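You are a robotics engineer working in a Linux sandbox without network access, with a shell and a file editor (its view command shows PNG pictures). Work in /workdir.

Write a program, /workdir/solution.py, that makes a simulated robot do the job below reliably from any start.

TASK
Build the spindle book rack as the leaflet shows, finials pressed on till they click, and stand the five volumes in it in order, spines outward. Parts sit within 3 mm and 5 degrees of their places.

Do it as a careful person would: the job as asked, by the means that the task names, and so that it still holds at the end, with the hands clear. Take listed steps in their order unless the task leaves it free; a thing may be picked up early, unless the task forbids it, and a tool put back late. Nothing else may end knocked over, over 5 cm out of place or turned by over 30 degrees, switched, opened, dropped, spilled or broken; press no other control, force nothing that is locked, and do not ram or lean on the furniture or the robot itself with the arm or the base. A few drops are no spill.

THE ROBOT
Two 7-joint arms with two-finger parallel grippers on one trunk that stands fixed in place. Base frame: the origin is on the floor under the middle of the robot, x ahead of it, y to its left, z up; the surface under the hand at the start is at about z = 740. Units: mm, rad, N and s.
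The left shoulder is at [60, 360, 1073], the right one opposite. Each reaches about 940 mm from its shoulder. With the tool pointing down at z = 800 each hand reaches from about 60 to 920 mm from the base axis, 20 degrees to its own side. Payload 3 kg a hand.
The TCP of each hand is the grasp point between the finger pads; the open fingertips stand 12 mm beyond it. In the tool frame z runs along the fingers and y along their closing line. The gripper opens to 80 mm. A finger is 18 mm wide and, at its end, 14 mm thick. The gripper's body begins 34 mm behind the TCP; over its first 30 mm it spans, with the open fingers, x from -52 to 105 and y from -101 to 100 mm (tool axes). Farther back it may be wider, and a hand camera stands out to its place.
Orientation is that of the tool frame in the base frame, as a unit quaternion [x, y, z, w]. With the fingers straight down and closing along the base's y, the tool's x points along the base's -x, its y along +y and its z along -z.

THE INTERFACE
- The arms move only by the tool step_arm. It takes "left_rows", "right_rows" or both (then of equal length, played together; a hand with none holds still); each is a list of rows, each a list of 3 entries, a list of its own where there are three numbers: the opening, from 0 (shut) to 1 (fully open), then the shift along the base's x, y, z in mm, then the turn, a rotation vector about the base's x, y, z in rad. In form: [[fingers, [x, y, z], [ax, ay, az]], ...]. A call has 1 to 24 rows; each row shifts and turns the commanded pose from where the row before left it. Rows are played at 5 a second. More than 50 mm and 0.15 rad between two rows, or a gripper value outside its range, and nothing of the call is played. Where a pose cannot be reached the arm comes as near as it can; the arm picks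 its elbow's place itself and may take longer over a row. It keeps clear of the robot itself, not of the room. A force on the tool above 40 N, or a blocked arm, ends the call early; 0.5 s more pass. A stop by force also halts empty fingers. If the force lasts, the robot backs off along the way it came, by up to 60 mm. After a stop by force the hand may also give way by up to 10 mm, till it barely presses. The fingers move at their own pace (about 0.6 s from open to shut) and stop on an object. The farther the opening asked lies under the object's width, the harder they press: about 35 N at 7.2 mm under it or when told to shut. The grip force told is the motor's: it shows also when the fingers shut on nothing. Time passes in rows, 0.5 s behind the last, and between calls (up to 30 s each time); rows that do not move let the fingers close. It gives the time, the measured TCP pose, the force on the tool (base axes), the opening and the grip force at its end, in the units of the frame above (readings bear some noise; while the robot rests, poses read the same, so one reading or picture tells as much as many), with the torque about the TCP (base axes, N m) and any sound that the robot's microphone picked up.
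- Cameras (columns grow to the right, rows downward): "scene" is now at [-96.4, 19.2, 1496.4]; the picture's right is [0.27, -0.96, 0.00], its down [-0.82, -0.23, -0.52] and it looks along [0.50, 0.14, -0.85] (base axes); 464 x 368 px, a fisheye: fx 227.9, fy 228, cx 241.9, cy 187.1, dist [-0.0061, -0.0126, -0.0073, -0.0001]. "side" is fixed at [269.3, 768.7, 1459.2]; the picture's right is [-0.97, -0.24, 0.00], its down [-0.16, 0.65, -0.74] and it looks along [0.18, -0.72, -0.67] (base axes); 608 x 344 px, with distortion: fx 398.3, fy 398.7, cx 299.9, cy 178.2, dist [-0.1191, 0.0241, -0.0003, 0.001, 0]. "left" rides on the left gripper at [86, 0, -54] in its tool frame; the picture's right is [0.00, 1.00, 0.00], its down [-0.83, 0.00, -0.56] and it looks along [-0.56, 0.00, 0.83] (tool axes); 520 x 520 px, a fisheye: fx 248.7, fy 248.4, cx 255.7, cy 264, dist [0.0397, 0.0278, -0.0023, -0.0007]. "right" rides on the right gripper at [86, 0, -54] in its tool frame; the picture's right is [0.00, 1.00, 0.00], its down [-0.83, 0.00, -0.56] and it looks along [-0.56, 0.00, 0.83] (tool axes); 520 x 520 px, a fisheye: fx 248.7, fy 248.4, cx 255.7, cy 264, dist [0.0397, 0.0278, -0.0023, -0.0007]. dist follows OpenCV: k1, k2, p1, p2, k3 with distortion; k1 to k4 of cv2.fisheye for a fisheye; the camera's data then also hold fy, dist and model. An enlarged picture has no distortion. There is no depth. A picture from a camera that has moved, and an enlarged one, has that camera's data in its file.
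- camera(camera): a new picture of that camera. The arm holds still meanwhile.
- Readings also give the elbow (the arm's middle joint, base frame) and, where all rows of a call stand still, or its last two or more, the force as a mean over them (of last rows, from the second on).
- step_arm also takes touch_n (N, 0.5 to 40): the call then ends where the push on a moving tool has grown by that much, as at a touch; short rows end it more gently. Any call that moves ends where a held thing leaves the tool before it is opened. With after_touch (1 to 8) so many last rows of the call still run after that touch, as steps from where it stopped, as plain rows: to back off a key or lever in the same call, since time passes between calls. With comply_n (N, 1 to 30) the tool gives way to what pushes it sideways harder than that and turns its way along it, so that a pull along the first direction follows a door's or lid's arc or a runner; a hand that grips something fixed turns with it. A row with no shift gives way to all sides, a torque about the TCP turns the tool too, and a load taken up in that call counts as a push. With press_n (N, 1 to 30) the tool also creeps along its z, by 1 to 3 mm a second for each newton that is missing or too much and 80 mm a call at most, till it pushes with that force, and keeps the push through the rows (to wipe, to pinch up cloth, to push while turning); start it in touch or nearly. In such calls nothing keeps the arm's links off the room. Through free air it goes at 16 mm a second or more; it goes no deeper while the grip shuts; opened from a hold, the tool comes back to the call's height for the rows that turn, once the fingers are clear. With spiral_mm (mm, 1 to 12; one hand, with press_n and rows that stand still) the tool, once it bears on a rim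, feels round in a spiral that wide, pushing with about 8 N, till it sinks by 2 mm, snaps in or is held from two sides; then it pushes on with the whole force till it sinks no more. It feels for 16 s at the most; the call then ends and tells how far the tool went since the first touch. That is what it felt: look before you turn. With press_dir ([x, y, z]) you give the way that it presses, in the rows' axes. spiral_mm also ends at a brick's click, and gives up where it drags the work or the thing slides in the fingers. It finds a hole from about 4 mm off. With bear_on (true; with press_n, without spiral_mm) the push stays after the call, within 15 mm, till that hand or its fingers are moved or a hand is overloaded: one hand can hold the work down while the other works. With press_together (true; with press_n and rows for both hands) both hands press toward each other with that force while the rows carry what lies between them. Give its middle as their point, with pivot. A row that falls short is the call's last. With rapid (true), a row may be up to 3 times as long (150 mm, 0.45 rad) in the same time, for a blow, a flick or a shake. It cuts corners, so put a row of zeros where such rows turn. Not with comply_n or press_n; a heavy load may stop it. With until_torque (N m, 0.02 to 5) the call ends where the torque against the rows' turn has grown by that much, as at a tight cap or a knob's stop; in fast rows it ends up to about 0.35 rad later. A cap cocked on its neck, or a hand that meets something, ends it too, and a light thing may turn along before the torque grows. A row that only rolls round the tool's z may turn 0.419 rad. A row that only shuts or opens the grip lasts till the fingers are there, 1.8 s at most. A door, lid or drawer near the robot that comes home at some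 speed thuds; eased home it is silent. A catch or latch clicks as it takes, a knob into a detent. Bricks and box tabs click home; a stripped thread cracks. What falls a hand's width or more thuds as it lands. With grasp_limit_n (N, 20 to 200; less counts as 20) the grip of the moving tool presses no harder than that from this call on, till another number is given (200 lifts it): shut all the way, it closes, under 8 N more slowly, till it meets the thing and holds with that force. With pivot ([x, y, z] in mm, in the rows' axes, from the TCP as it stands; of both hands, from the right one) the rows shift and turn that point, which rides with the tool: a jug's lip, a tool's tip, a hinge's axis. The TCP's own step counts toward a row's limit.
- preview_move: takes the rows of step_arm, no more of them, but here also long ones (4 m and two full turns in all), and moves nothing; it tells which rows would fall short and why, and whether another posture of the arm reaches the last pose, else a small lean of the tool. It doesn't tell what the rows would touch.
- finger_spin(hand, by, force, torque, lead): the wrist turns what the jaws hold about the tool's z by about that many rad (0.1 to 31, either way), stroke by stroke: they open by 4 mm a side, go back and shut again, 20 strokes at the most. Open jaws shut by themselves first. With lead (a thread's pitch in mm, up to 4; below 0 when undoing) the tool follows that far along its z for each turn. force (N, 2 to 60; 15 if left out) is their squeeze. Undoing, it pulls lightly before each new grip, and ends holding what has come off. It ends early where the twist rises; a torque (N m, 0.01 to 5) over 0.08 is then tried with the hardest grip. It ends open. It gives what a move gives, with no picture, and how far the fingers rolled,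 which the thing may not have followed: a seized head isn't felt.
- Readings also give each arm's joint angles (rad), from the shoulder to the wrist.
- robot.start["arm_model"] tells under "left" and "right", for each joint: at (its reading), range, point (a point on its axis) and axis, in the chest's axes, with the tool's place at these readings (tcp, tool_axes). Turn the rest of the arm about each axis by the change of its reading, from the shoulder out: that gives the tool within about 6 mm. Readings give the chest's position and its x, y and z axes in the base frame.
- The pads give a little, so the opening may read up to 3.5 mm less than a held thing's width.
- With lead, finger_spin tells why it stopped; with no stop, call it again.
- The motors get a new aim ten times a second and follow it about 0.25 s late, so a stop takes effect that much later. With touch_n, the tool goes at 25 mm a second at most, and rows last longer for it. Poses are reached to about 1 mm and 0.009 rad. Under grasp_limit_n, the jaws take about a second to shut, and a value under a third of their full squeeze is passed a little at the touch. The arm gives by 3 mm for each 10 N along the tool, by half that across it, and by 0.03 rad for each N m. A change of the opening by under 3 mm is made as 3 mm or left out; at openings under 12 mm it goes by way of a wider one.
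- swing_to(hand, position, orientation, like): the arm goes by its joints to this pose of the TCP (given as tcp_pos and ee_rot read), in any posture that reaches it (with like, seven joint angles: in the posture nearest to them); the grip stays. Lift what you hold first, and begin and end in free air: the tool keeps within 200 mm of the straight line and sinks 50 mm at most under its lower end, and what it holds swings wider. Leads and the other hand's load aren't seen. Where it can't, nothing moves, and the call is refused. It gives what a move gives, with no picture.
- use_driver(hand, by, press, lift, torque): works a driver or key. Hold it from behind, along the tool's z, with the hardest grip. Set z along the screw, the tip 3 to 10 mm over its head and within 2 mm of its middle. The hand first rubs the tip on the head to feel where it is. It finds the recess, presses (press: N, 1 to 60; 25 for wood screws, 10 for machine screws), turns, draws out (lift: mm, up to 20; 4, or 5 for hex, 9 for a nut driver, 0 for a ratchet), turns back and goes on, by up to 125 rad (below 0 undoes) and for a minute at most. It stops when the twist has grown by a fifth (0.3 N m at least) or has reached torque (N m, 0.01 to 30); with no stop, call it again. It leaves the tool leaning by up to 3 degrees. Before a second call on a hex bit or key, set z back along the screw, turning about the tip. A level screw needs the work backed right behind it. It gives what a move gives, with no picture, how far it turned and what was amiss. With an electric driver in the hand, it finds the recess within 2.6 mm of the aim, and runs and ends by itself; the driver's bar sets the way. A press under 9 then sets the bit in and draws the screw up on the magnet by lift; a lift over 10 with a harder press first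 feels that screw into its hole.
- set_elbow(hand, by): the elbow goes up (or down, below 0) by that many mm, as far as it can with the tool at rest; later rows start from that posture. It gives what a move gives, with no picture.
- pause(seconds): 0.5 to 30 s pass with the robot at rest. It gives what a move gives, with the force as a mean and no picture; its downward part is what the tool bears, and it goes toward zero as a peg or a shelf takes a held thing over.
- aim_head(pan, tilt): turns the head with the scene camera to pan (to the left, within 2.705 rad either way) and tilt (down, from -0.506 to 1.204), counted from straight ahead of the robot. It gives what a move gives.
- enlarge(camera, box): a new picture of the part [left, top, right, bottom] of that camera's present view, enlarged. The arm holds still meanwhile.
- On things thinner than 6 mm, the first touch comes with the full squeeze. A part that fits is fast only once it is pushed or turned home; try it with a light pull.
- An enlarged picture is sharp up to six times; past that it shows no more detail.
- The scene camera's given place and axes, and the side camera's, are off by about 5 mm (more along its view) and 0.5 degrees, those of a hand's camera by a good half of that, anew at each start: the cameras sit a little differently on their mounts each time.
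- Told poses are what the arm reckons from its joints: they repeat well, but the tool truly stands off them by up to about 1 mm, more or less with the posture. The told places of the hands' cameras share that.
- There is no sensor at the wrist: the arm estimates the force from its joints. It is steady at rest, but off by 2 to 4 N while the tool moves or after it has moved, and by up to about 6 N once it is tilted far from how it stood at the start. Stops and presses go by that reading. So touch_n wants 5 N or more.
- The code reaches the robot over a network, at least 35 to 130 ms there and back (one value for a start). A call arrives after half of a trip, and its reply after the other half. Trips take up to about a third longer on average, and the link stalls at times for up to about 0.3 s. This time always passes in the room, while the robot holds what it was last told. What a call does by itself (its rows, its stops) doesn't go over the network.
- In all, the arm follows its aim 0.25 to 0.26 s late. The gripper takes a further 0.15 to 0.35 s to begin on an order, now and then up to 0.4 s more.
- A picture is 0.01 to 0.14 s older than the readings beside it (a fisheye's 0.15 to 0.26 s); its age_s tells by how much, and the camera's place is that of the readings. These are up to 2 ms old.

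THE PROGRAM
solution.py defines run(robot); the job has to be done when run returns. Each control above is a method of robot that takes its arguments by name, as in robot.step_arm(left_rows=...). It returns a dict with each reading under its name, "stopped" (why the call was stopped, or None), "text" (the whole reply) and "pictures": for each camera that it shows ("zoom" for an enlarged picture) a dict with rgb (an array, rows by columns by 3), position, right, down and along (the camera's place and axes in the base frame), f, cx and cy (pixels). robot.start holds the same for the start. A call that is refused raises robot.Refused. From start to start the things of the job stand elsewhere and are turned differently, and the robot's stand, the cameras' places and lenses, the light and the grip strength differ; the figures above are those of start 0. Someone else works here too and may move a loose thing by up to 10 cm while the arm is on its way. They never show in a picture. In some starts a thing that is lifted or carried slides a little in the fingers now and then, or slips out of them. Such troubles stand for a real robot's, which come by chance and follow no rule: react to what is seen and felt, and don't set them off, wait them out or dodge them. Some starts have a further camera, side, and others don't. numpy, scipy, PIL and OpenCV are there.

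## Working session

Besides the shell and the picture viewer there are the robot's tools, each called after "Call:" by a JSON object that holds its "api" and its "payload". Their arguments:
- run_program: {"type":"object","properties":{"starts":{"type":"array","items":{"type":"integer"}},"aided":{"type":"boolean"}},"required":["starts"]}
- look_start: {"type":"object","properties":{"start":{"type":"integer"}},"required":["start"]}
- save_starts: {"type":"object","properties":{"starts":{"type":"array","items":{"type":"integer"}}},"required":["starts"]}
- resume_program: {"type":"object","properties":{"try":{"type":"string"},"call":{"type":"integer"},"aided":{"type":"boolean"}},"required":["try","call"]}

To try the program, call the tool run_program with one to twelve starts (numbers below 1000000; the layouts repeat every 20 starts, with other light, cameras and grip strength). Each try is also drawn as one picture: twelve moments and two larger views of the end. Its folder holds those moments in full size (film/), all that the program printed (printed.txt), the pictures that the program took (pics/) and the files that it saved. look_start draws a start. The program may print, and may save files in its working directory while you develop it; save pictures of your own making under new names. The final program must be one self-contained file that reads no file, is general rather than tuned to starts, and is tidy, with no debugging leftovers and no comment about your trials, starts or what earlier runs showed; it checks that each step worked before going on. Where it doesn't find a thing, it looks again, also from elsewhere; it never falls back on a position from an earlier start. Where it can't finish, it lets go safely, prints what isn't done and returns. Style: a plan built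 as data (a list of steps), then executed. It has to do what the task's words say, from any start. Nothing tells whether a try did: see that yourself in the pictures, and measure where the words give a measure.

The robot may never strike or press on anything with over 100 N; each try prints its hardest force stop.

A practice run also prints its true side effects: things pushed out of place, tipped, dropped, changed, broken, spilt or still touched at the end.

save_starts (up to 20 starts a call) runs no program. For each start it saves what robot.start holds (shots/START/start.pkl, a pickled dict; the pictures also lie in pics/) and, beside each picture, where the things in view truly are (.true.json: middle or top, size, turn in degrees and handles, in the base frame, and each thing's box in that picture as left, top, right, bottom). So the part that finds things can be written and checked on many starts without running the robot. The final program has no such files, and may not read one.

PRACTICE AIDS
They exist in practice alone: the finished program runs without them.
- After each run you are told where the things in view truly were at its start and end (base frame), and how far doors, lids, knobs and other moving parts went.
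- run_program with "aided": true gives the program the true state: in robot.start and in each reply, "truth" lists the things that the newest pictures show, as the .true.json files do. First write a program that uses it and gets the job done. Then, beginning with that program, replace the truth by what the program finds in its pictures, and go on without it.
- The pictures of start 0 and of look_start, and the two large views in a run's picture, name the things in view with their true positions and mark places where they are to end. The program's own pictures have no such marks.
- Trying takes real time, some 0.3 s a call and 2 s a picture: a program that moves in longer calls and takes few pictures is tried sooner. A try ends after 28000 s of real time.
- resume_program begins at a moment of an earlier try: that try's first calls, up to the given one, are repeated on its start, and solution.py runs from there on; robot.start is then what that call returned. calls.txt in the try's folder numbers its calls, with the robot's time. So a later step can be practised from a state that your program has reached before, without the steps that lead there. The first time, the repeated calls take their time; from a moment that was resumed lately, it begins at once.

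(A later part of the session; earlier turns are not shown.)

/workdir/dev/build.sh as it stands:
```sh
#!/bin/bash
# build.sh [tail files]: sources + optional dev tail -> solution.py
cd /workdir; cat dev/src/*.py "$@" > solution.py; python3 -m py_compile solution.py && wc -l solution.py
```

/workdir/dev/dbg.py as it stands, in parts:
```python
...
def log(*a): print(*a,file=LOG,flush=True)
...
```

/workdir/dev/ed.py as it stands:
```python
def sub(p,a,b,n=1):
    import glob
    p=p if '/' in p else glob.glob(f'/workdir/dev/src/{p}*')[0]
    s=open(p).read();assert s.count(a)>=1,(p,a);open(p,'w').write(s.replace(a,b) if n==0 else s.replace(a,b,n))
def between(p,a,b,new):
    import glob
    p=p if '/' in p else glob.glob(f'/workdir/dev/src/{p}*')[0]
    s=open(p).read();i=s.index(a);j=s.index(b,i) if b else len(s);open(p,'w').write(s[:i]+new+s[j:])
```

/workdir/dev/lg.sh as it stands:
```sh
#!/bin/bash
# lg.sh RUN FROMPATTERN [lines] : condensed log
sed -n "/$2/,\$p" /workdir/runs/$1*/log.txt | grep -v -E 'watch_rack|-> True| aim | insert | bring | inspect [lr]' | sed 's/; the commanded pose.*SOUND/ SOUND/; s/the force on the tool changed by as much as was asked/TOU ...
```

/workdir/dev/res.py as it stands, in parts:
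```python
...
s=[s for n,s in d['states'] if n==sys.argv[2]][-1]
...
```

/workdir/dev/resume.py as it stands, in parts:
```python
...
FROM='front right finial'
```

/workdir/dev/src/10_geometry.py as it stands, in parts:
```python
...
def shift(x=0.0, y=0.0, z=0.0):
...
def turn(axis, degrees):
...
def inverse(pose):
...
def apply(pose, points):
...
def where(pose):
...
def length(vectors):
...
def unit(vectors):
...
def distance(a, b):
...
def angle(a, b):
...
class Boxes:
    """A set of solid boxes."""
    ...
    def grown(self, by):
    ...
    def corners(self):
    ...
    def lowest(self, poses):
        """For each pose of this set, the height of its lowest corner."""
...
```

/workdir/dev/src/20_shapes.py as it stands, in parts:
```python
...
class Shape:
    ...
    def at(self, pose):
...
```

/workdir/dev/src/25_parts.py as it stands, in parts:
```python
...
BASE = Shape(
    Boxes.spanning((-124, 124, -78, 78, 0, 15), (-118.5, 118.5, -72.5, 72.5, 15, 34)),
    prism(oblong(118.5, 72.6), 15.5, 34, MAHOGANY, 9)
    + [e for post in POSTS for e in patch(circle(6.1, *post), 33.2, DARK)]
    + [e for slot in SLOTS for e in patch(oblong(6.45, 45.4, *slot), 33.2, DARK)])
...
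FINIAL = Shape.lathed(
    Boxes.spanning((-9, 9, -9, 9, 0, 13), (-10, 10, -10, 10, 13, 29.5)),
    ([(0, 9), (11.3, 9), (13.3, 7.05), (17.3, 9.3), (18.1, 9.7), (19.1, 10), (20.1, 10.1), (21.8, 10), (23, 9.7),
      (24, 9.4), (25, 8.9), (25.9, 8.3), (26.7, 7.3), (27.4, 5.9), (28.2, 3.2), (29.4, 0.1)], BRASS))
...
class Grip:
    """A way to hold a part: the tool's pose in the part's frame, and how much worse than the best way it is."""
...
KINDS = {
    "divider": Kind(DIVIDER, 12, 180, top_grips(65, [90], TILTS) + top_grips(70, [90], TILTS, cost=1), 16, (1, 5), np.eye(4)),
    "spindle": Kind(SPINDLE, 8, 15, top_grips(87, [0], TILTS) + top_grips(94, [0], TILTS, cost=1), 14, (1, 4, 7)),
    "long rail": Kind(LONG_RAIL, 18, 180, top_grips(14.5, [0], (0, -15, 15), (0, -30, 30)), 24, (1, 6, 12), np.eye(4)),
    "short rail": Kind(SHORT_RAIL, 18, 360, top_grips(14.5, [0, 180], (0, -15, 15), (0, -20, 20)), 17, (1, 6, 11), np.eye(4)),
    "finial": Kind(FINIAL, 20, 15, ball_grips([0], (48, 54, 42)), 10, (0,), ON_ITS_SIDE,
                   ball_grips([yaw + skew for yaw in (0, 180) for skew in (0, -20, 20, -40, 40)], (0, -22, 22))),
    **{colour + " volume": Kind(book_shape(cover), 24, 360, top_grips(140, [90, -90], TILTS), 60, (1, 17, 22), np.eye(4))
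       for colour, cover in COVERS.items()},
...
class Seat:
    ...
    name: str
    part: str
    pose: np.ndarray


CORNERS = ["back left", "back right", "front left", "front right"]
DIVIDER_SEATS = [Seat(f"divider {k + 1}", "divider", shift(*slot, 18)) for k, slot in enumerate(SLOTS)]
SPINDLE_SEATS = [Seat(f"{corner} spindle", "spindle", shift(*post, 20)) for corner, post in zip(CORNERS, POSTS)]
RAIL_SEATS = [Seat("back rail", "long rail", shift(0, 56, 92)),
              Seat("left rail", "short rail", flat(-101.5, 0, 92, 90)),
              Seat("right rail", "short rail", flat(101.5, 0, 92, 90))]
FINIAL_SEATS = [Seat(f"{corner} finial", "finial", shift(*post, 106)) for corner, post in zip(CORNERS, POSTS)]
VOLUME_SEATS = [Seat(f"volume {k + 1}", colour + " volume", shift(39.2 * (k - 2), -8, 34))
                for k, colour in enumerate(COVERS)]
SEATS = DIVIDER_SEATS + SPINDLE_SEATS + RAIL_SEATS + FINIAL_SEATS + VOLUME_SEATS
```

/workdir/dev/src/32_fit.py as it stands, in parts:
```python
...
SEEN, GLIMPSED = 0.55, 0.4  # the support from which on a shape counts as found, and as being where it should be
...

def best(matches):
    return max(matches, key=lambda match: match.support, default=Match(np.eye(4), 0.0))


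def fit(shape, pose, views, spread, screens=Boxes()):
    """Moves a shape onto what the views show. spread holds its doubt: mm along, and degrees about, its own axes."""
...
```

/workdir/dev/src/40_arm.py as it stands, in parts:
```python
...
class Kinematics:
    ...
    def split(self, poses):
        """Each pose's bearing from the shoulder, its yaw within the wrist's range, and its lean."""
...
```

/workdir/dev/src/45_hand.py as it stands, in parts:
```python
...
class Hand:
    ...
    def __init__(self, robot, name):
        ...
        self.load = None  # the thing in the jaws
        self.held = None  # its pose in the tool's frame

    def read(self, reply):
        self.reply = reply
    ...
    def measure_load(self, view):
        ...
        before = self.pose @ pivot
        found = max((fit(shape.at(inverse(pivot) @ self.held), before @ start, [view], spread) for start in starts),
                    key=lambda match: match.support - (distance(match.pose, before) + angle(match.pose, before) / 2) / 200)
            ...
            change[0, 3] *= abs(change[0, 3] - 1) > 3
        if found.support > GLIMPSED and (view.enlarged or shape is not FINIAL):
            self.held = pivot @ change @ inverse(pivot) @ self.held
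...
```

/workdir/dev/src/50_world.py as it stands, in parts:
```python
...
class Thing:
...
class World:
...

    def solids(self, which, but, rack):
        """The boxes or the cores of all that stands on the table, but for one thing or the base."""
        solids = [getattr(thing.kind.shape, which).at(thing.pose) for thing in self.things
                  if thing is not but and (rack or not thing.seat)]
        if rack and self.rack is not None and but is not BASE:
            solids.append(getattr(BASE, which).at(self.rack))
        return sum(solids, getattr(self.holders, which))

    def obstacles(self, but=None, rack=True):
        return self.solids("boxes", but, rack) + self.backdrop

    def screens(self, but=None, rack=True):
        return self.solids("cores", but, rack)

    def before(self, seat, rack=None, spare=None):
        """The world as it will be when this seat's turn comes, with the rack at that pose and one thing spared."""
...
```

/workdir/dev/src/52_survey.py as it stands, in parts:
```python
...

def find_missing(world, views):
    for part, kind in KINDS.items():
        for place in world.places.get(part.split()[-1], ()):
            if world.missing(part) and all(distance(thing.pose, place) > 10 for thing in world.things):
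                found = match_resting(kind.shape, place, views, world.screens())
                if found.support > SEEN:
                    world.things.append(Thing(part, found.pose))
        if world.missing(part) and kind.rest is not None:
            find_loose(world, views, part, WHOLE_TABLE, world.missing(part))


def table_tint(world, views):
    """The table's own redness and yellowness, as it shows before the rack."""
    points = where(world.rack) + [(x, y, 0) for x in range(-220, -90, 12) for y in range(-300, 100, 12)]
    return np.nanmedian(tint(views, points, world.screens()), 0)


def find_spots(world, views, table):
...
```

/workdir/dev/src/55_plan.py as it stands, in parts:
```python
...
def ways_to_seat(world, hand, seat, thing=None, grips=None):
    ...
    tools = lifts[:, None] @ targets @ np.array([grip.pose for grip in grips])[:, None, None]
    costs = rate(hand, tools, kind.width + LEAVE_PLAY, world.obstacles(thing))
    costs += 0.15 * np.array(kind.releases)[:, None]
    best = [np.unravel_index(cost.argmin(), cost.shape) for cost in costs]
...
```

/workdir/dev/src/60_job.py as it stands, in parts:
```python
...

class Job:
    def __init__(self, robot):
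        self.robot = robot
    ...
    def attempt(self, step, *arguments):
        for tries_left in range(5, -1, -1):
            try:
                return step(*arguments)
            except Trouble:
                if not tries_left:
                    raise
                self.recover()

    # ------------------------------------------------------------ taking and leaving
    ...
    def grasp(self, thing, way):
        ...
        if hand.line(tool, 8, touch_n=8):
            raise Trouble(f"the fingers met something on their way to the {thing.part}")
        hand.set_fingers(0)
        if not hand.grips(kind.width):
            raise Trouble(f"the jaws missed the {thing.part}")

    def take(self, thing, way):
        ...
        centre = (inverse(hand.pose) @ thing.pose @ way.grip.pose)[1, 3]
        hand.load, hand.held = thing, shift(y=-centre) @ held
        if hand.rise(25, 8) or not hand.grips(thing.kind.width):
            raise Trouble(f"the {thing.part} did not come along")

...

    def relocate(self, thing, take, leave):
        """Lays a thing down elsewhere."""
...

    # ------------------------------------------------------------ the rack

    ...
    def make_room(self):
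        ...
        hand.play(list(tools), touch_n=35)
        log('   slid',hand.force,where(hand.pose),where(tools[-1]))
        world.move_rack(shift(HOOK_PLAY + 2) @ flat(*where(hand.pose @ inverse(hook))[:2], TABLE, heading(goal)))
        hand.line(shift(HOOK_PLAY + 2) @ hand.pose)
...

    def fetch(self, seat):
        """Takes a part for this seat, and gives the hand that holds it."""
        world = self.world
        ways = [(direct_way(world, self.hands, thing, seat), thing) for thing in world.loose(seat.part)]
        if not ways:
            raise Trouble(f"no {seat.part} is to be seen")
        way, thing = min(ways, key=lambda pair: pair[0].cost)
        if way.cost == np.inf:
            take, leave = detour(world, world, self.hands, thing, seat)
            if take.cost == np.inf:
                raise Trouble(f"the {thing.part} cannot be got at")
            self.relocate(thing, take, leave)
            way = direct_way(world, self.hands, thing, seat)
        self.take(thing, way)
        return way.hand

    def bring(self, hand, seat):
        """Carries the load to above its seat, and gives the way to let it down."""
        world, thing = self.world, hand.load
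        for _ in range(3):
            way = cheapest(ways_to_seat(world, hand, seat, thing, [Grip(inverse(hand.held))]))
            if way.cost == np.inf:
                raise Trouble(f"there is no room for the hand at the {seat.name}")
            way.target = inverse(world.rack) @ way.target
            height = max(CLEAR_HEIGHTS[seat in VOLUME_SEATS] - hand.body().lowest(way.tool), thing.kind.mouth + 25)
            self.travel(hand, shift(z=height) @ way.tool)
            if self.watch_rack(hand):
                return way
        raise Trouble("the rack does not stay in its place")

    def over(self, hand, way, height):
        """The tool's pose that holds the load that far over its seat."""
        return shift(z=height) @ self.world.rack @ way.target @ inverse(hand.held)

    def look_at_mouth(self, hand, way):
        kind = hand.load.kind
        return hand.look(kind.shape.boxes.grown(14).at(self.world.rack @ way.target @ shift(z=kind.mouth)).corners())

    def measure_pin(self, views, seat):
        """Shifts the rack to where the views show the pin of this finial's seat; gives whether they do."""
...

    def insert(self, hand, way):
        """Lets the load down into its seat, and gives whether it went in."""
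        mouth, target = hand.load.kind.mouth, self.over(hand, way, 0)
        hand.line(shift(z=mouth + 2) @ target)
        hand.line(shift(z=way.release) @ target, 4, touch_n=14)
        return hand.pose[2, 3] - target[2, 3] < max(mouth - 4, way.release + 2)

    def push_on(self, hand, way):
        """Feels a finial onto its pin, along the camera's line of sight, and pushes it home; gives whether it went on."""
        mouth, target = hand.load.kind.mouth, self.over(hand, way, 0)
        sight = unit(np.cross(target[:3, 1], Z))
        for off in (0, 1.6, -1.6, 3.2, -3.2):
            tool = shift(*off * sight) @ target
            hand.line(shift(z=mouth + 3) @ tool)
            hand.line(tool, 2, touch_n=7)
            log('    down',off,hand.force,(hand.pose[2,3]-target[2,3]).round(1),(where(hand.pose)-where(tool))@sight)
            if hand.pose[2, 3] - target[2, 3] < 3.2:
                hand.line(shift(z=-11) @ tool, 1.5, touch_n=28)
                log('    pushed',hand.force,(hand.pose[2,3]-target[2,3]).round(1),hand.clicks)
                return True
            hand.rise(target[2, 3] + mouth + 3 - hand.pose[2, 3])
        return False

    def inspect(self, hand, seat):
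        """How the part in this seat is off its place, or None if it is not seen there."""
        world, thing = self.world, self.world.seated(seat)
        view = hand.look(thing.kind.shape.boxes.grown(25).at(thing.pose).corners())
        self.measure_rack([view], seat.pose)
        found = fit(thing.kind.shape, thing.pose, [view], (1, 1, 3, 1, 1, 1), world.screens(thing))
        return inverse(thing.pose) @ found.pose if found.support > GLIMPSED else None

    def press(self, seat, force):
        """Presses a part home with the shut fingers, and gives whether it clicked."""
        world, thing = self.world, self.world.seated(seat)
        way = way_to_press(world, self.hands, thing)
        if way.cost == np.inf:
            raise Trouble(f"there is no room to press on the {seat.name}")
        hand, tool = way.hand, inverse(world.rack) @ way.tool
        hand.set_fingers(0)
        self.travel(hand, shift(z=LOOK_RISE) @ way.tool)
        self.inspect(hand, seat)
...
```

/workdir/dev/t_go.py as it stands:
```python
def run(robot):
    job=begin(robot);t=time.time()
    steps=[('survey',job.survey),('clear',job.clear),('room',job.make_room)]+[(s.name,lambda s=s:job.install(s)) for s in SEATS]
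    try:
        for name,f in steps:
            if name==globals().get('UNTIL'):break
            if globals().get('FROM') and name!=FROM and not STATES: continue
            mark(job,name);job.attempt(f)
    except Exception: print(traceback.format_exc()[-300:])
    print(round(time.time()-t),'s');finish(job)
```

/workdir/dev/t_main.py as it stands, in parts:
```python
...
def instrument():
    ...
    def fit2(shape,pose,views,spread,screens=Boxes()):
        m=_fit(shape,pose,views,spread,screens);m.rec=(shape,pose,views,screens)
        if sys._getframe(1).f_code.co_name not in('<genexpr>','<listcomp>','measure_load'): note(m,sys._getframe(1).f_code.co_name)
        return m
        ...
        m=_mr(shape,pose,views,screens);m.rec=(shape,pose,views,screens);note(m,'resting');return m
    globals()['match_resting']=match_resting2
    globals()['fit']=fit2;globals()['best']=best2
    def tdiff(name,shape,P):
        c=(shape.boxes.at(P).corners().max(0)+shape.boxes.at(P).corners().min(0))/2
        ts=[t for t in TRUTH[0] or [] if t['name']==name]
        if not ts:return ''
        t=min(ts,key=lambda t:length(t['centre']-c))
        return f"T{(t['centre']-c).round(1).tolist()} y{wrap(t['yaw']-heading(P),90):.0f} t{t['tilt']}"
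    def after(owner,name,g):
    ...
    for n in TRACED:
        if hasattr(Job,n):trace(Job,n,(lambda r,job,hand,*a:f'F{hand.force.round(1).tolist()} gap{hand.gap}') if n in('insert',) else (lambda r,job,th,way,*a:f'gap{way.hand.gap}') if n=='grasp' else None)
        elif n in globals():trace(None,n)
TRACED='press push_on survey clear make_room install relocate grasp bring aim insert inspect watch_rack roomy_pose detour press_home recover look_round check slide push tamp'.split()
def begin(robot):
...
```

```bash
cd /workdir; dev/lg.sh 034 install 150 170
```

```text
#451 install front right finial
 #451 detour finial(389.3,-413.9,748.1|150.1) front right finial
  -> (Way[right c4.4 [372.0, -404.0, 755.0] yaw-30 lean[-0.0, 22.0] rel0.0],Way[right c2.6 [290.0, 15.0, 756.0] yaw90 lean[0.0, 22.0] rel0.0])  
 #451 relocate finial(389.3,-413.9,748.1|150.1) Way[right c4.4 [372.0, -404.0, 755.0] yaw-30 lean[-0.0, 22.0] rel0.0] Way[right c2.6 [290.0, 15.0, 756.0] yaw90 lean[0.0, 
  #451 grasp finial(389.3,-413.9,748.1|150.1) Way[right c4.4 [372.0, -404.0, 755.0] yaw-30 lean[-0.0, 22.0] rel0.0]
   resting @457 s0.72 d[-0.0, -0.7, -0.7] r[-0.3, 0.0, 0.0]
   -> None gap17.7 
   #466 step_arm {'touch_n': 6} STOP stopped in row 6 (right hand): TOUCH SOUND None 
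  resting @470 s0.71 d[0.0, -2.9, 0.8] r[-0.9, 0.0, 0.0]
 #470 grasp finial(287.1,33.8,749.0|-89.1) Way[left c4.9 [287.0, 14.0, 756.0] yaw-89 lean[0.0, 54.0] rel0.0]
  resting @480 s0.78 d[-0.1, 2.3, -2.2] r[0.1, 0.0, -0.0]
  -> None gap17.4 
      raw depth 4.3
   load @488 s0.52 d[0.0, -0.0, -0.0] r[0.0, 0.0, 0.0]
   re_rack @488 s0.66 d[-0.9, -0.5, -1.2] r[0.0, 0.0, 0.9] T[1.7, -1.1, 1.1] y-0 t0
  -> Way[left c3.5 [452.0, -91.0, 867.0] yaw-41 lean[-0.0, -33.0] rel0]  
      raw depth 2.1
  load @492 s0.60 d[0.9, 0.2, 1.0] r[-0.8, -2.5, -0.1]
      raw depth 1.4
  load @495 s0.80 d[-1.0, 0.2, -0.4] r[-0.3, 2.9, 0.0]
      raw depth 1.6
  load @498 s0.79 d[0.1, -0.1, 0.3] r[-0.4, -0.3, -0.0]
  ure_pin @498 s0.74 d[0.1, 0.5, -0.0] r[0.0, 0.0, 0.0]
      raw depth 1.6
  load @501 s0.80 d[-0.1, 0.0, -0.2] r[0.2, 0.2, 0.0]
  ure_pin @501 s0.75 d[0.0, 0.0, -0.0] r[0.0, 0.0, 0.0]
 #501 push_on left Way[left c3.5 [452.0, -91.0, 867.0] yaw-41 lean[-0.0, -33.0] rel0]
    down 0 [ 1.6 -0.1  1.9] 1.2 0.023958825156531128
   #504 step_arm {'touch_n': 28} STOP stopped in row 10 (left hand): TOUCH SOUND snap heard: snap
stopped in row 10 (left hand
    pushed [-0.4  0.2  2.7] -0.2 1
  re_rack @508 s0.71 d[0.3, 0.6, -0.8] r[0.0, 0.0, -0.1] T[0.3, -0.7, 1.9] y-0 t0
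  inspect @508 s0.88 d[1.1, 1.0, -0.2] r[-0.2, 0.3, 0.0]
  -> (1.1,1.0,-0.2|-0.0)  
#508 install volume 1
 #508 grasp red volume(555.9,336.2,746.0|-88.5) Way[left c2.8 [556.0, 336.0, 886.0] yaw2 lean[0.0, 0.0] rel0.0]
  resting @514 s0.93 d[0.1, 1.7, 0.1] r[0.0, 0.0, 0.0]
  -> None gap23.9 
   load @522 s0.87 d[0.4, 1.1, 0.4] r[0.1, -0.0, -0.0] T[-1.1, -0.1, -0.5] y-0 t0
   re_rack @522 s0.63 d[1.6, -1.5, 0.3] r[0.0, 0.0, -0.4] T[1.7, 0.9, 1.7] y0 t0
  -> Way[left c1.5 [494.0, 87.0, 913.0] yaw4 lean[-0.0, 0.0] rel1]  
  load @527 s0.84 d[0.2, -2.1, -0.8] r[-1.0, -0.1, 0.0] T[-0.0, -0.1, 0.5] y0 t0
  re_rack @527 s0.60 d[-0.0, 1.0, 0.9] r[0.0, 0.0, -0.0] T[0.7, 0.8, 0.7] y0 t0
  load @530 s0.85 d[0.1, 2.0, 0.6] r[1.0, -0.0, -0.1] T[-1.3, 0.0, 0.0] y-0 t1
  re_rack @530 s0.61 d[-0.2, -0.5, 0.6] r[0.0, 0.0, -0.1] T[1.3, 0.7, 0.1] y0 t0
  load @533 s0.82 d[-0.1, -2.8, -0.4] r[-1.0, 0.0, 0.1] T[0.2, -0.2, 0.5] y0 t0
  re_rack @533 s0.61 d[-0.1, -0.5, 0.1] r[0.0, 0.0, -0.0] T[1.8, 0.6, -0.0] y0 t0
  re_rack @540 s0.60 d[-0.2, -0.0, 0.3] r[0.0, 0.0, 0.0] T[1.8, 0.3, -0.3] y0 t0
  inspect @540 s0.88 d[0.5, -0.1, -0.1] r[-0.5, -0.3, 0.3] T[0.9, 0.6, -0.3] y0 t0
  -> (0.5,-0.1,-0.1|0.3)  
#540 install volume 2
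 #540 grasp blue volume(422.6,233.5,746.0|-88.5) Way[right c7.6 [423.0, 234.0, 886.0] yaw2 lean[0.0, 0.0] rel0.0]
  resting @549 s0.93 d[-0.1, 1.1, 0.2] r[0.0, 0.0, 0.0]
  -> None gap23.9 
   load @557 s0.86 d[1.2, -2.0, 0.1] r[-0.9, -0.3, -0.1] T[1.1, 0.4, -0.7] y0 t0
   re_rack @557 s0.63 d[0.8, 0.7, 0.1] r[0.0, 0.0, -0.1] T[1.0, 1.1, -0.4] y0 t0
  -> Way[right c5.7 [496.0, 47.0, 936.0] yaw3 lean[0.0, -0.0] rel22]  
  load @562 s0.84 d[-1.1, 1.1, -0.4] r[0.9, 0.3, -0.2] T[1.2, -0.1, 0.6] y-0 t1
  re_rack @562 s0.55 d[-0.8, -0.8, 0.5] r[0.0, 0.0, 0.6] T[1.4, 0.2, -0.9] y-0 t0
  load @565 s0.84 d[0.3, 0.3, 0.3] r[0.3, -0.1, -0.1] T[1.1, 0.3, 0.2] y-0 t0
  re_rack @565 s0.56 d[-0.2, 1.0, -0.2] r[0.0, 0.0, -0.4] T[0.8, 0.0, -0.7] y0 t0
  load @568 s0.86 d[-0.3, -0.4, 0.2] r[-0.1, 0.1, 0.0] T[1.2, 0.5, 0.2] y-0 t0
  re_rack @568 s0.56 d[0.8, 0.1, -1.0] r[0.0, 0.0, 0.1] T[0.6, 0.8, 0.3] y0 t0
  re_rack @575 s0.56 d[-0.0, 0.2, -0.0] r[0.0, 0.0, -0.1] T[0.5, 0.8, 0.3] y0 t0
  inspect @575 s0.89 d[-0.1, 0.3, 0.2] r[-0.0, -0.0, 0.2] T[0.1, 0.2, 0.3] y0 t0
  -> (-0.1,0.3,0.2|0.2)  
#575 install volume 3
 #575 grasp yellow volume(557.7,270.2,746.0|-88.5) Way[left c6.9 [558.0, 270.0, 886.0] yaw2 lean[0.0, 0.0] rel0.0]
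  resting @583 s0.89 d[0.2, 1.8, -0.2] r[0.0, 0.0, -0.1]
  -> None gap23.9 
   load @591 s0.84 d[-0.7, 0.0, 0.2] r[-0.3, 0.4, 0.0] T[-0.6, -0.2, -0.2] y-0 t0
   re_rack @591 s0.64 d[-0.1, -1.3, 0.1] r[0.0, 0.0, -0.1] T[1.8, 0.8, 0.2] y0 t0
  -> Way[left c5.7 [500.0, 8.0, 936.0] yaw4 lean[-0.0, -0.0] rel22]  
  load @596 s0.84 d[-0.4, -2.2, -0.4] r[-0.9, 0.1, -0.1] T[-0.1, -0.5, 0.9] y0 t0
  re_rack @596 s0.56 d[-0.4, 1.2, 0.5] r[0.0, 0.0, 0.1] T[0.6, 0.3, -0.2] y0 t0
  load @599 s0.83 d[0.0, -0.5, -0.4] r[-0.1, 0.1, 0.1] T[0.3, -0.4, 1.5] y0 t1
  re_rack @599 s0.57 d[0.3, -0.4, 0.2] r[0.0, 0.0, -0.0] T[1.0, 0.7, -0.4] y0 t0
  re_rack @605 s0.53 d[-0.3, -0.8, 0.1] r[0.0, 0.0, 0.4] T[1.8, 0.4, -0.5] y-0 t0
  inspect @605 s0.81 d[0.3, 0.4, -3.6] r[-0.8, 0.3, -0.4] T[5.8, -1.0, -0.5] y-0 t0
  -> (0.3,0.4,-3.6|-0.4)  
#605 install volume 4
 #605 grasp green volume(559.5,204.2,746.0|-88.5) Way[left c9.0 [559.0, 204.0, 887.0] yaw2 lean[-0.0, 15.0] rel0.0]
  resting @611 s0.88 d[-0.0, 1.2, 0.3] r[0.0, 0.0, -0.0]
  -> None gap23.9 
   load @619 s0.92 d[0.4, -1.4, 0.7] r[-0.4, -0.0, -0.0] T[1.0, -0.1, -1.4] y-0 t0
   re_rack @619 s0.71 d[-0.3, 0.2, 0.3] r[0.0, 0.0, -0.3] T[1.6, 0.1, -0.8] y0 t0
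  -> Way[left c6.1 [501.0, -31.0, 937.0] yaw4 lean[-0.0, 15.0] rel22]  
  load @624 s0.81 d[-0.3, 0.5, -0.2] r[0.1, 0.0, -0.1] T[0.7, -0.2, -0.7] y-0 t0
  re_rack @624 s0.59 d[-0.2, 0.7, 0.7] r[0.0, 0.0, -0.1] T[0.9, -0.1, -1.5] y0 t0
  load @627 s0.82 d[-0.2, -0.3, -0.2] r[-0.1, 0.0, 0.0] T[0.9, -0.4, -0.9] y-0 t1
  re_rack @627 s0.61 d[-0.0, -0.0, 0.1] r[0.0, 0.0, 0.1] T[1.0, -0.1, -1.6] y0 t0
  re_rack @633 s0.59 d[-0.2, -0.3, 0.2] r[0.0, 0.0, 0.1] T[1.4, -0.3, -1.8] y-0 t0
  inspect @633 s0.88 d[-0.0, 0.5, -1.0] r[-0.2, 0.1, 0.3] T[0.7, -0.6, -1.8] y-0 t0
  -> (-0.0,0.5,-1.0|0.3)  
#633 install volume 5
 #633 grasp purple volume(420.8,299.5,746.0|-88.5) Way[right c7.6 [421.0, 300.0, 886.0] yaw2 lean[0.0, 0.0] rel0.0]
  resting @642 s0.94 d[-0.2, 1.5, 0.0] r[0.0, 0.0, -0.0]
  -> None gap23.9 
   load @650 s0.89 d[-0.3, -1.4, 0.2] r[-0.5, 0.1, -0.1]
   re_rack @650 s0.65 d[1.7, -0.5, -0.3] r[0.0, 0.0, -0.2] T[1.8, 1.4, -1.5] y0 t0
  -> Way[right c5.8 [503.0, -70.0, 937.0] yaw4 lean[0.0, 0.0] rel22]  
  load @655 s0.83 d[-0.2, -0.1, -0.9] r[0.5, 0.1, -0.1]
  re_rack @655 s0.62 d[-0.8, 0.7, -0.4] r[0.0, 0.0, 0.3] T[1.6, 0.6, -1.1] y-0 t0
  load @658 s0.83 d[-0.1, 0.1, 0.5] r[0.0, 0.1, -0.0]
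  re_rack @658 s0.67 d[0.1, 0.6, -0.9] r[0.0, 0.0, -0.3] T[0.6, 0.6, -0.2] y0 t0
  re_rack @664 s0.55 d[-0.4, 0.2, 0.0] r[0.0, 0.0, 0.2] T[0.8, 0.2, -0.2] y-0 t0
  inspect @664 s0.86 d[0.3, 0.1, -0.2] r[-0.3, 0.7, -0.3]
  -> (0.3,0.1,-0.2|-0.3)  
```

View /workdir/runs/034_start44/film.png

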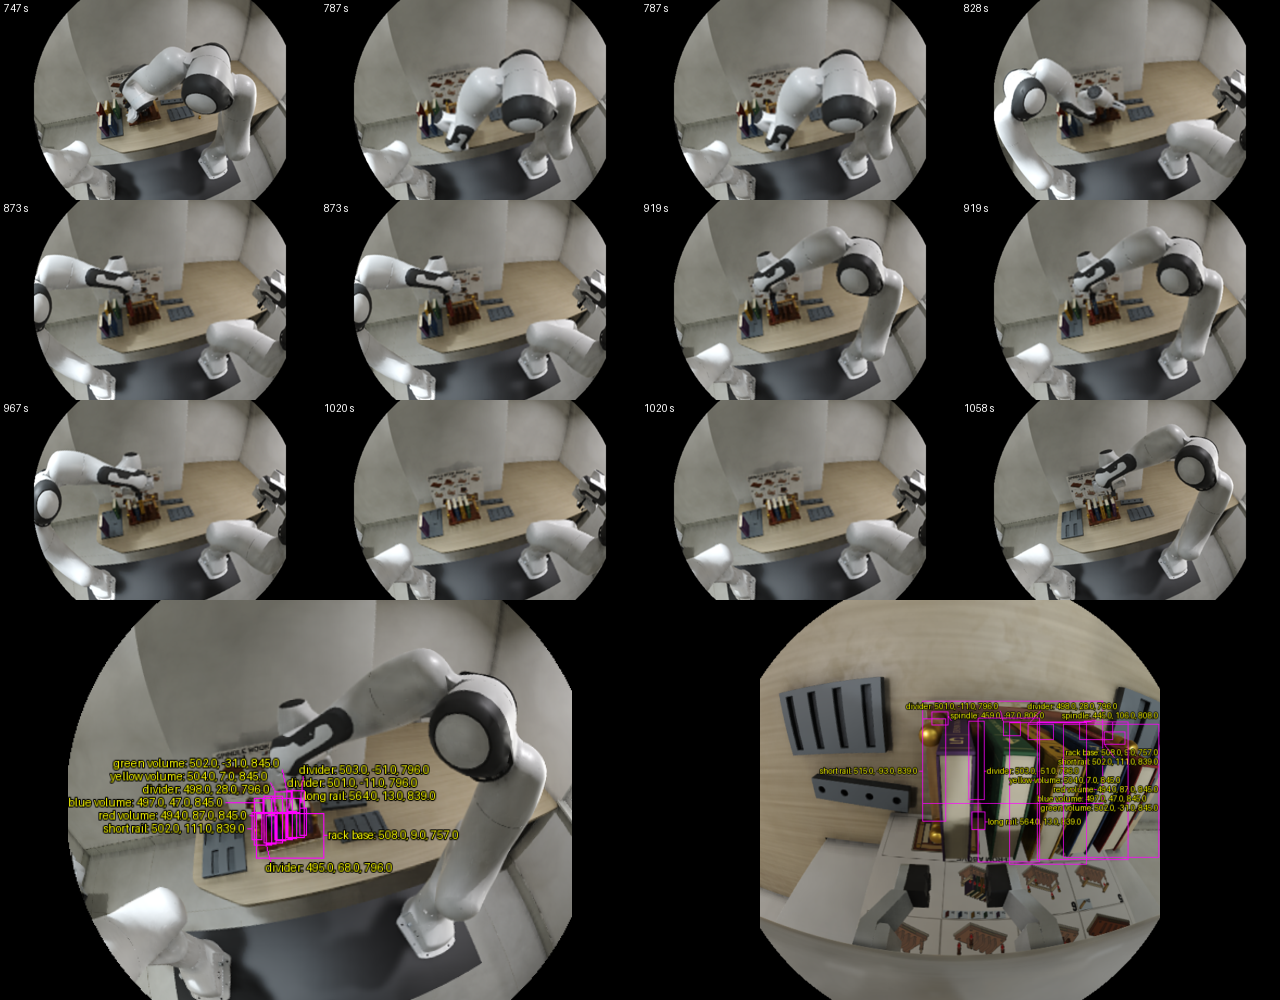

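```bash
cd /workdir; python3 dev/r.py 034_start44 596 599 605 633 658 664; cp tmp/o.png tmp/o1.png
```

```text
(no output)
```

View /workdir/tmp/o1.png

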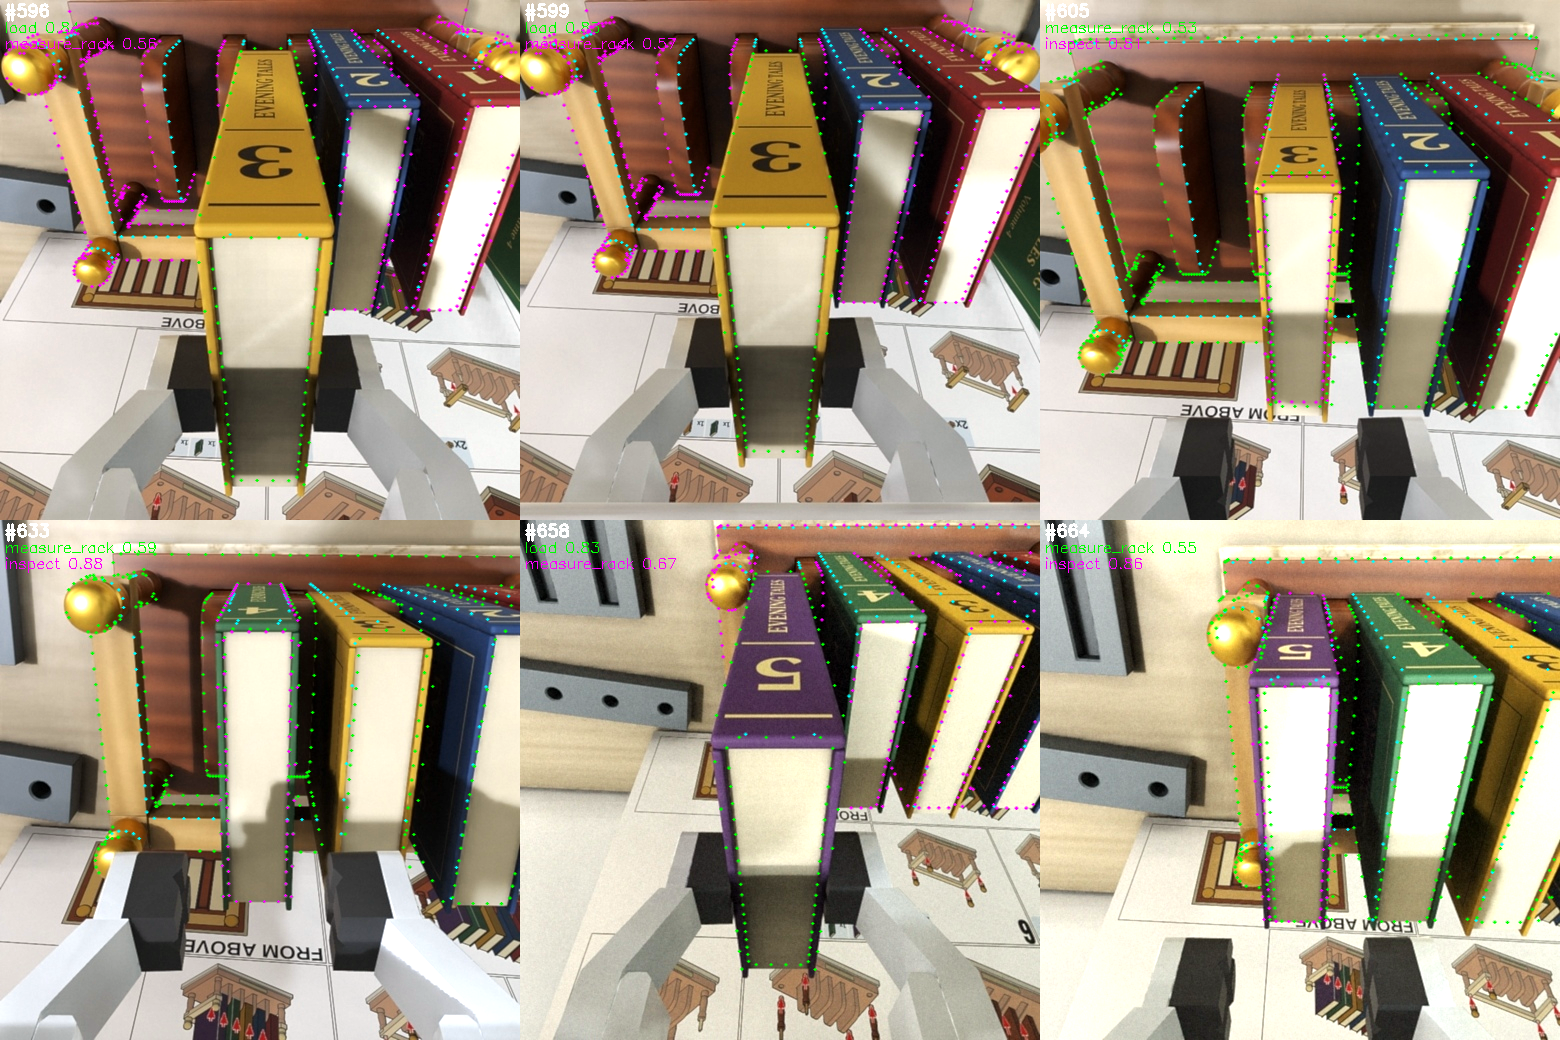

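```bash
cd /workdir/dev; cat > /tmp/e.py <<'E'
from ed import *
# ---- parts
sub('25','''60, (1, 17, 22), np.eye(4))''','''60, (1,), np.eye(4))''')
# ---- fit
sub('32','''def best(matches):''','''def best(matches):''')
open('src/32_fit.py','a').write('''def refit(shape, pose, views, spread, starts, screens=Boxes()):
    """Fits a shape that is most likely still at this pose, but may have moved: about as far as one of the starts."""
    steady = fit(shape, pose, views, np.minimum(spread, (0.8, 0.8, 0.8, 0.4, 0.4, 0.4)), screens)
    shifted = max((fit(shape, pose @ start, views, spread, screens) for start in starts),
                  key=lambda match: match.support - (distance(match.pose, pose) + angle(match.pose, pose) / 2) / 200)
    return shifted if shifted.support > steady.support + 0.04 else steady


''')
between('45','''        found = max((fit(shape.at(inverse(pivot)''','''        if found.support > GLIMPSED and''','''        found = refit(shape.at(inverse(pivot) @ self.held), before, [view], spread, starts)
        change = inverse(before) @ found.pose
        if shape is FINIAL:  # only its size tells how far it is from the camera, and not well
            change[0, 3] *= abs(change[0, 3] - 1) > 3
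''')
sub('45','''        self.held = None  # its pose in the tool's frame
''','''        self.held = None  # its pose in the tool's frame
        self.source = None  # the way back to where it was taken
''')
# ---- world
between('50','    def solids(self','    def before(self','''    def solids(self, which, but, rack):
        """The boxes or the cores of all that stands on the table, but for some things or the base."""
        solids = [getattr(thing.kind.shape, which).at(thing.pose) for thing in self.things
                  if thing not in but and (rack or not thing.seat)]
        if rack and self.rack is not None and BASE not in but:
            solids.append(getattr(BASE, which).at(self.rack))
        return sum(solids, getattr(self.holders, which))

    def obstacles(self, *but, rack=True):
        return self.solids("boxes", but, rack) + self.backdrop

    def screens(self, *but, rack=True):
        return self.solids("cores", but, rack)

''')
sub('55','''    costs = rate(hand, tools, kind.width + LEAVE_PLAY, world.obstacles(thing))
''','''    yielding = map(world.seated, VOLUME_SEATS if seat in VOLUME_SEATS else ())
    costs = rate(hand, tools, kind.width + LEAVE_PLAY, world.obstacles(thing, *yielding))
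''')
# ---- survey: a part that slipped may have fallen into its seat
between('52','def find_missing(','def table_tint(','''def find_missing(world, views):
    """Looks for the parts that are not accounted for: in the holders, in the next empty seat and on the table."""
    due = next((seat for seat in SEATS if not world.seated(seat)), None)
    for part, kind in KINDS.items():
        places = [(place, None) for place in world.places.get(part.split()[-1], ())]
        places += [(world.rack @ due.pose, due)] if due and due.part == part else []
        for place, seat in places:
            if world.missing(part) and all(distance(thing.pose, place) > 10 for thing in world.things):
                found = (fit(kind.shape, place, views, (1, 1, 2, 0, 0, 1), world.screens()) if seat else
                         match_resting(kind.shape, place, views, world.screens()))
                if found.support > SEEN:
                    world.things.append(Thing(part, found.pose, seat))
        if world.missing(part) and kind.rest is not None:
            find_loose(world, views, part, WHOLE_TABLE, world.missing(part))


''')
# ---- job
sub('60','''        for tries_left in range(5, -1, -1):
            try:
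                return step(*arguments)
            except Trouble:
                if not tries_left:
                    raise
                self.recover()
''','''        """Does a step of the plan; after a trouble it takes stock and tries again."""
        for hand in self.hands:
            hand.setbacks.clear()
        for count in range(1, TRIES + 1):
            try:
                if count > 1:
                    self.recover()
                return step(self, *arguments)
            except (Trouble, self.robot.Refused):
                if count == TRIES:
                    raise
''')
sub('60','''class Job:
''','''TRIES = 7


class Job:
''')
sub('60','''            raise Trouble(f"the fingers met something on their way to the {thing.part}")''','''            hand.give_up(tool, f"the fingers met something on their way to the {thing.part}", 3)''')
sub('60','''            raise Trouble(f"the jaws missed the {thing.part}")''','''            hand.give_up(tool, f"the jaws missed the {thing.part}", 3)''')
sub('60','''        hand.load, hand.held = thing, shift(y=-centre) @ held
''','''        hand.load, hand.held = thing, shift(y=-centre) @ held
        hand.source = Way(0.0, hand, tool=hand.pose, target=thing.pose)
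''')
between('60','    def relocate(self','    # ------------------------------------------------------------ the rack','''    def set_down(self, way):
        hand = way.hand
        self.travel(hand, shift(z=25) @ way.tool)
        hand.line(shift(z=-1) @ way.tool, 4, touch_n=6)
        thing = self.let_go(hand)
        thing.pose = way.target
        self.sight(hand, thing)

    def relocate(self, thing, take, leave):
        self.take(thing, take)
        self.set_down(leave)

    def empty_hands(self):
        for hand in self.hands:
            if hand.load:
                self.set_down(hand.source)

''')
sub('60','''        log('   slid',hand.force,where(hand.pose),where(tools[-1]))
''','')
between('60','    def fetch(self','    def over(self','''    def fetch(self, seat):
        """Takes a part for this seat, and gives the hand that holds it."""
        world = self.world
        if cheapest(way for hand in self.hands for way in ways_to_seat(world, hand, seat)).cost == np.inf:
            self.clear()
            self.make_room()
        things = world.loose(seat.part)
        things = [thing for thing in things if distance(thing.pose, world.rack @ seat.pose) < 30] or things
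        if not things:
            raise Trouble(f"no {seat.part} is to be seen")
        way, thing = min(((direct_way(world, self.hands, thing, seat), thing) for thing in things),
                         key=lambda pair: pair[0].cost)
        for other in things if way.cost == np.inf else ():
            take, leave = detour(world, world, self.hands, other, seat)
            if take.cost < np.inf:
                self.relocate(other, take, leave)
                way, thing = direct_way(world, self.hands, other, seat), other
                break
        if way.cost == np.inf:
            raise Trouble(f"the {seat.part} cannot be got at")
        self.take(thing, way)
        return way.hand

    def bring(self, hand, seat):
        """Carries the load to above its seat, and gives the way to let it down."""
        world, thing = self.world, hand.load
        for _ in range(3):
            way = cheapest(ways_to_seat(world, hand, seat, thing, [Grip(inverse(hand.held))]))
            if way.cost == np.inf:
                self.empty_hands()
                raise Trouble(f"there is no room for the hand at the {seat.name}")
            way.target = inverse(world.rack) @ way.target
            height = max(CLEAR_HEIGHTS[seat in VOLUME_SEATS] - hand.body().lowest(way.tool), thing.kind.mouth + 25)
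            self.travel(hand, shift(z=height) @ way.tool)
            if self.watch_rack(hand):
                return way
        raise Trouble("the rack does not stay in its place")

''')
between('60','    def insert(self',None,'''    def insert(self, hand, way):
        """Lets the load down into its seat, and gives whether it went in."""
        mouth, target = hand.load.kind.mouth, self.over(hand, way, 0)
        hand.line(shift(z=mouth + 2) @ target)
        hand.line(shift(z=way.release) @ target, 4, touch_n=14)
        return hand.pose[2, 3] - target[2, 3] < max(mouth - 4, way.release + 2)

    def shelve(self, hand, way):
        """Lets a volume down into its bay, leaning it so that the finger gets past the volume to its left."""
        place = self.world.rack @ way.target
        hand.line(self.over(hand, way, hand.load.kind.mouth + 2))
        if hand.line(self.over(hand, way, 22), 4, touch_n=10):
            return False
        for lean in (1, 2) if way.target[0, 3] > VOLUME_SEATS[0].pose[0, 3] + 1 else (0,):
            tool = place @ shift(-0.4 * lean) @ turn(Y, lean) @ inverse(hand.held)
            hand.line(shift(z=20) @ tool)
            hand.line(shift(z=0.5) @ tool, 4, touch_n=8)
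            if hand.pose[2, 3] - tool[2, 3] < 5:
                break
        return True

    def push_on(self, hand, way):
        """Feels a finial onto its pin, along the camera's line of sight, and pushes it home; gives whether it went on."""
        mouth, target = hand.load.kind.mouth, self.over(hand, way, 0)
        sight = unit(np.cross(target[:3, 1], Z))
        for off in (0, 1.3, -1.3, 2.6, -2.6, 3.9, -3.9):
            tool = shift(*off * sight) @ target
            hand.line(shift(z=mouth + 3) @ tool)
            hand.line(tool, 2, touch_n=7)
            if hand.pose[2, 3] - target[2, 3] < 3.2:
                hand.line(shift(z=-11) @ tool, 1.5, touch_n=28)
                return True
            hand.rise(target[2, 3] + mouth + 3 - hand.pose[2, 3])
        return False

    def inspect(self, hand, seat):
        """The pose of the part in this seat, counted from its place; None if it is not seen there."""
        world, thing = self.world, self.world.seated(seat)
        view = hand.look(thing.kind.shape.boxes.grown(25).at(thing.pose).corners())
        self.measure_rack([view], seat.pose)
        found = refit(thing.kind.shape, thing.pose, [view], (1.5, 3, 3, 3, 3, 1), [shift(z=z) for z in (0, 6, 12)],
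                      world.screens(thing))
        return inverse(thing.pose) @ found.pose if found.support > GLIMPSED else None

    def place(self, seat):
        """Puts a part into this seat, and gives whether it is seen to sit right."""
        hand = next((hand for hand in self.hands if hand.load), None) or self.fetch(seat)
        clicks = hand.clicks
        lower = self.push_on if seat in FINIAL_SEATS else self.shelve if seat in VOLUME_SEATS else self.insert
        for _ in range(3):
            way = self.bring(hand, seat)
            self.aim(hand, seat, way)
            if lower(hand, way):
                break
            hand.rise(20)
        else:
            self.empty_hands()
            raise Trouble(f"the {seat.name} does not go in")
        thing = self.let_go(hand)
        thing.seat, thing.pose = seat, self.world.rack @ seat.pose
        return seat.holds(self.inspect(hand, seat)) and (seat not in FINIAL_SEATS or hand.clicks > clicks)

    def press(self, seat):
        """Presses a part home with the shut fingers, and gives how it sits then."""
        world, thing = self.world, self.world.seated(seat)
        way = way_to_press(world, self.hands, thing)
        if way.cost == np.inf:
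            raise Trouble(f"there is no room to press on the {seat.name}")
        hand, tool = way.hand, inverse(world.rack) @ way.tool
        hand.set_fingers(0)
        self.travel(hand, shift(z=LOOK_RISE) @ way.tool)
        self.watch_rack(hand)
        self.move(hand, shift(z=LOOK_RISE) @ world.rack @ tool)
        if self.inspect(hand, seat) is None:
            return None
        hand.line(shift(z=20) @ world.rack @ tool)
        hand.line(shift(z=-14) @ world.rack @ tool, 2, touch_n=32 if seat in FINIAL_SEATS else 12)
        hand.line(shift(z=LOOK_RISE) @ world.rack @ tool)
        return self.inspect(hand, seat)

    def install(self, seat):
        """Sees to it that this seat has its part, and that the part sits right."""
        world = self.world
        if not world.seated(seat) and self.place(seat):
            return
        thing, error = world.seated(seat), self.press(seat)
        if error is None:
            world.things.remove(thing)
            raise Trouble(f"the {seat.name} is not in its place")
        if not seat.holds(error):
            thing.seat, thing.pose = None, thing.pose @ error
            raise Trouble(f"the {seat.name} does not sit right")

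    def withdraw(self):
        self.empty_hands()
        for hand in self.hands:
            self.park(hand)
''')
sub('25','''    part: str
    pose: np.ndarray


CORNERS''','''    part: str
    pose: np.ndarray

    def holds(self, error):
        """Whether a part sits right that is seen to be off its place by this error."""
        middle = KINDS[self.part].shape.boxes.middle()
        return error is not None and length(apply(error, middle) - middle) < 2.8 and angle(error, np.eye(4)) < 4.5


CORNERS''')
between('/workdir/dev/t_go.py','def run',None,'''def run(robot):
    job=begin(robot);t=time.time()
    steps=[('survey',Job.survey),('clear',Job.clear),('room',Job.make_room)]+[(s.name,Job.install,s) for s in SEATS]+[('withdraw',Job.withdraw)]
    try:
        for name,*f in steps:
            if name==globals().get('UNTIL'):break
            if globals().get('FROM') and name!=FROM and not STATES: continue
            mark(job,name);job.attempt(*f)
    except Exception: log(traceback.format_exc());print(name,traceback.format_exc()[-100:])
    print(round(time.time()-t),'s');finish(job)
''')
sub('/workdir/dev/t_main.py',"TRACED='press push_on","TRACED='press shelve set_down push_on")
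sub('/workdir/dev/t_main.py',"if n in('insert',)","if n in('insert','shelve','push_on')")
sub('/workdir/dev/t_main.py',"not in('<genexpr>','<listcomp>','measure_load')","not in('<genexpr>','<listcomp>','measure_load','refit')")
sub('/workdir/dev/t_main.py',"    globals()['match_resting']=match_resting2\n","""    globals()['match_resting']=match_resting2
    _rf=refit
    def refit2(shape,pose,views,spread,starts,screens=Boxes()):
        m=_rf(shape,pose,views,spread,starts,screens)
        if sys._getframe(1).f_code.co_name!='measure_load':m.rec=(shape,pose,views,screens);note(m,'inspect')
        return m
    globals()['refit']=refit2
""")
E
PYTHONPATH=. python3 /tmp/e.py; grep -n "obstacles(\|screens(" src/*.py | grep -E "None|False" ; cd ..; python3 dev/res.py 034 'volume 1'; dev/build.sh dev/dbg.py dev/t_main.py dev/resume.py dev/t_go.py
```

```text
src/52_survey.py:17:    found = best(fit(shape, pose, views, spread, world.screens(rack=False)) for pose in poses)
src/60_job.py:195:                    world.screens(rack=False))
034_start44 508
1944 solution.py
```

```bash
cd /workdir/dev; python3 -c "
from ed import *
sub('60','for lean in (1, 2) if way.target[0, 3] > VOLUME_SEATS[0].pose[0, 3] + 1 else (0,):','for lean in (1, 2):')"; cd ..; dev/build.sh dev/dbg.py dev/t_main.py dev/resume.py dev/t_go.py
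```

```text
1944 solution.py
```

Call:
{"api": "resume_program", "payload": {"try": "034_start44", "call": 508, "aided": true}}

```text
start 44: the program ran to its end; ended at 1076 s after 165 calls; force stops 0; side effects: none; picture: runs/035_start44/film.png
truly, at the start (base frame, mm): rack base middle [531.0, 10.0, 757.0], turned -86.0 degrees; spindle middle [597.0, -169.0, 796.0], turned -6.0 degrees; spindle middle [592.0, -219.0, 796.0], turned -6.0 degrees; spindle middle [587.0, -268.0, 796.0], turned -6.0 degrees; spindle middle [582.0, -318.0, 796.0], turned -6.0 degrees; long rail middle [408.0, 46.0, 747.0], turned -85.0 degrees; short rail middle [321.0, 140.0, 747.0], turned 169.0 degrees; short rail middle [302.0, -346.0, 747.0], turned -7.0 degrees; divider middle [459.0, -204.0, 784.0], turned -90.0 degrees; divider middle [459.0, -252.0, 784.0], turned -90.0 degrees; divider middle [459.0, -300.0, 784.0], turned -90.0 degrees; divider middle [459.0, -348.0, 784.0], turned -90.0 degrees; red volume middle [557.0, 336.0, 817.0], turned -89.0 degrees; blue volume middle [424.0, 234.0, 817.0], turned -89.0 degrees; yellow volume middle [559.0, 270.0, 817.0], turned -89.0 degrees; green volume middle [561.0, 204.0, 817.0], turned -89.0 degrees
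truly, at the end (base frame, mm): rack base middle [508.0, 9.0, 757.0], turned -86.0 degrees; spindle middle [459.0, -97.0, 808.0], turned 19.0 degrees; spindle middle [445.0, 106.0, 808.0], turned 34.0 degrees; spindle middle [571.0, -89.0, 808.0], turned 19.0 degrees; spindle middle [557.0, 114.0, 808.0], turned 34.0 degrees; long rail middle [564.0, 13.0, 839.0], turned -86.0 degrees; short rail middle [502.0, 111.0, 839.0], turned -86.0 degrees; short rail middle [515.0, -92.0, 839.0], turned -86.0 degrees; divider middle [495.0, 68.0, 796.0], turned -86.0 degrees; divider middle [498.0, 28.0, 796.0], turned -86.0 degrees; divider middle [501.0, -11.0, 796.0], turned -86.0 degrees; divider middle [503.0, -51.0, 796.0], turned -86.0 degrees; red volume middle [493.0, 87.0, 845.0], turned -86.0 degrees; blue volume middle [496.0, 48.0, 845.0], turned -86.0 degrees; yellow volume middle [499.0, 8.0, 845.0], turned -86.0 degrees; green volume middle [501.0, -31.0, 845.0], turned -85.0 degrees
129 s
```

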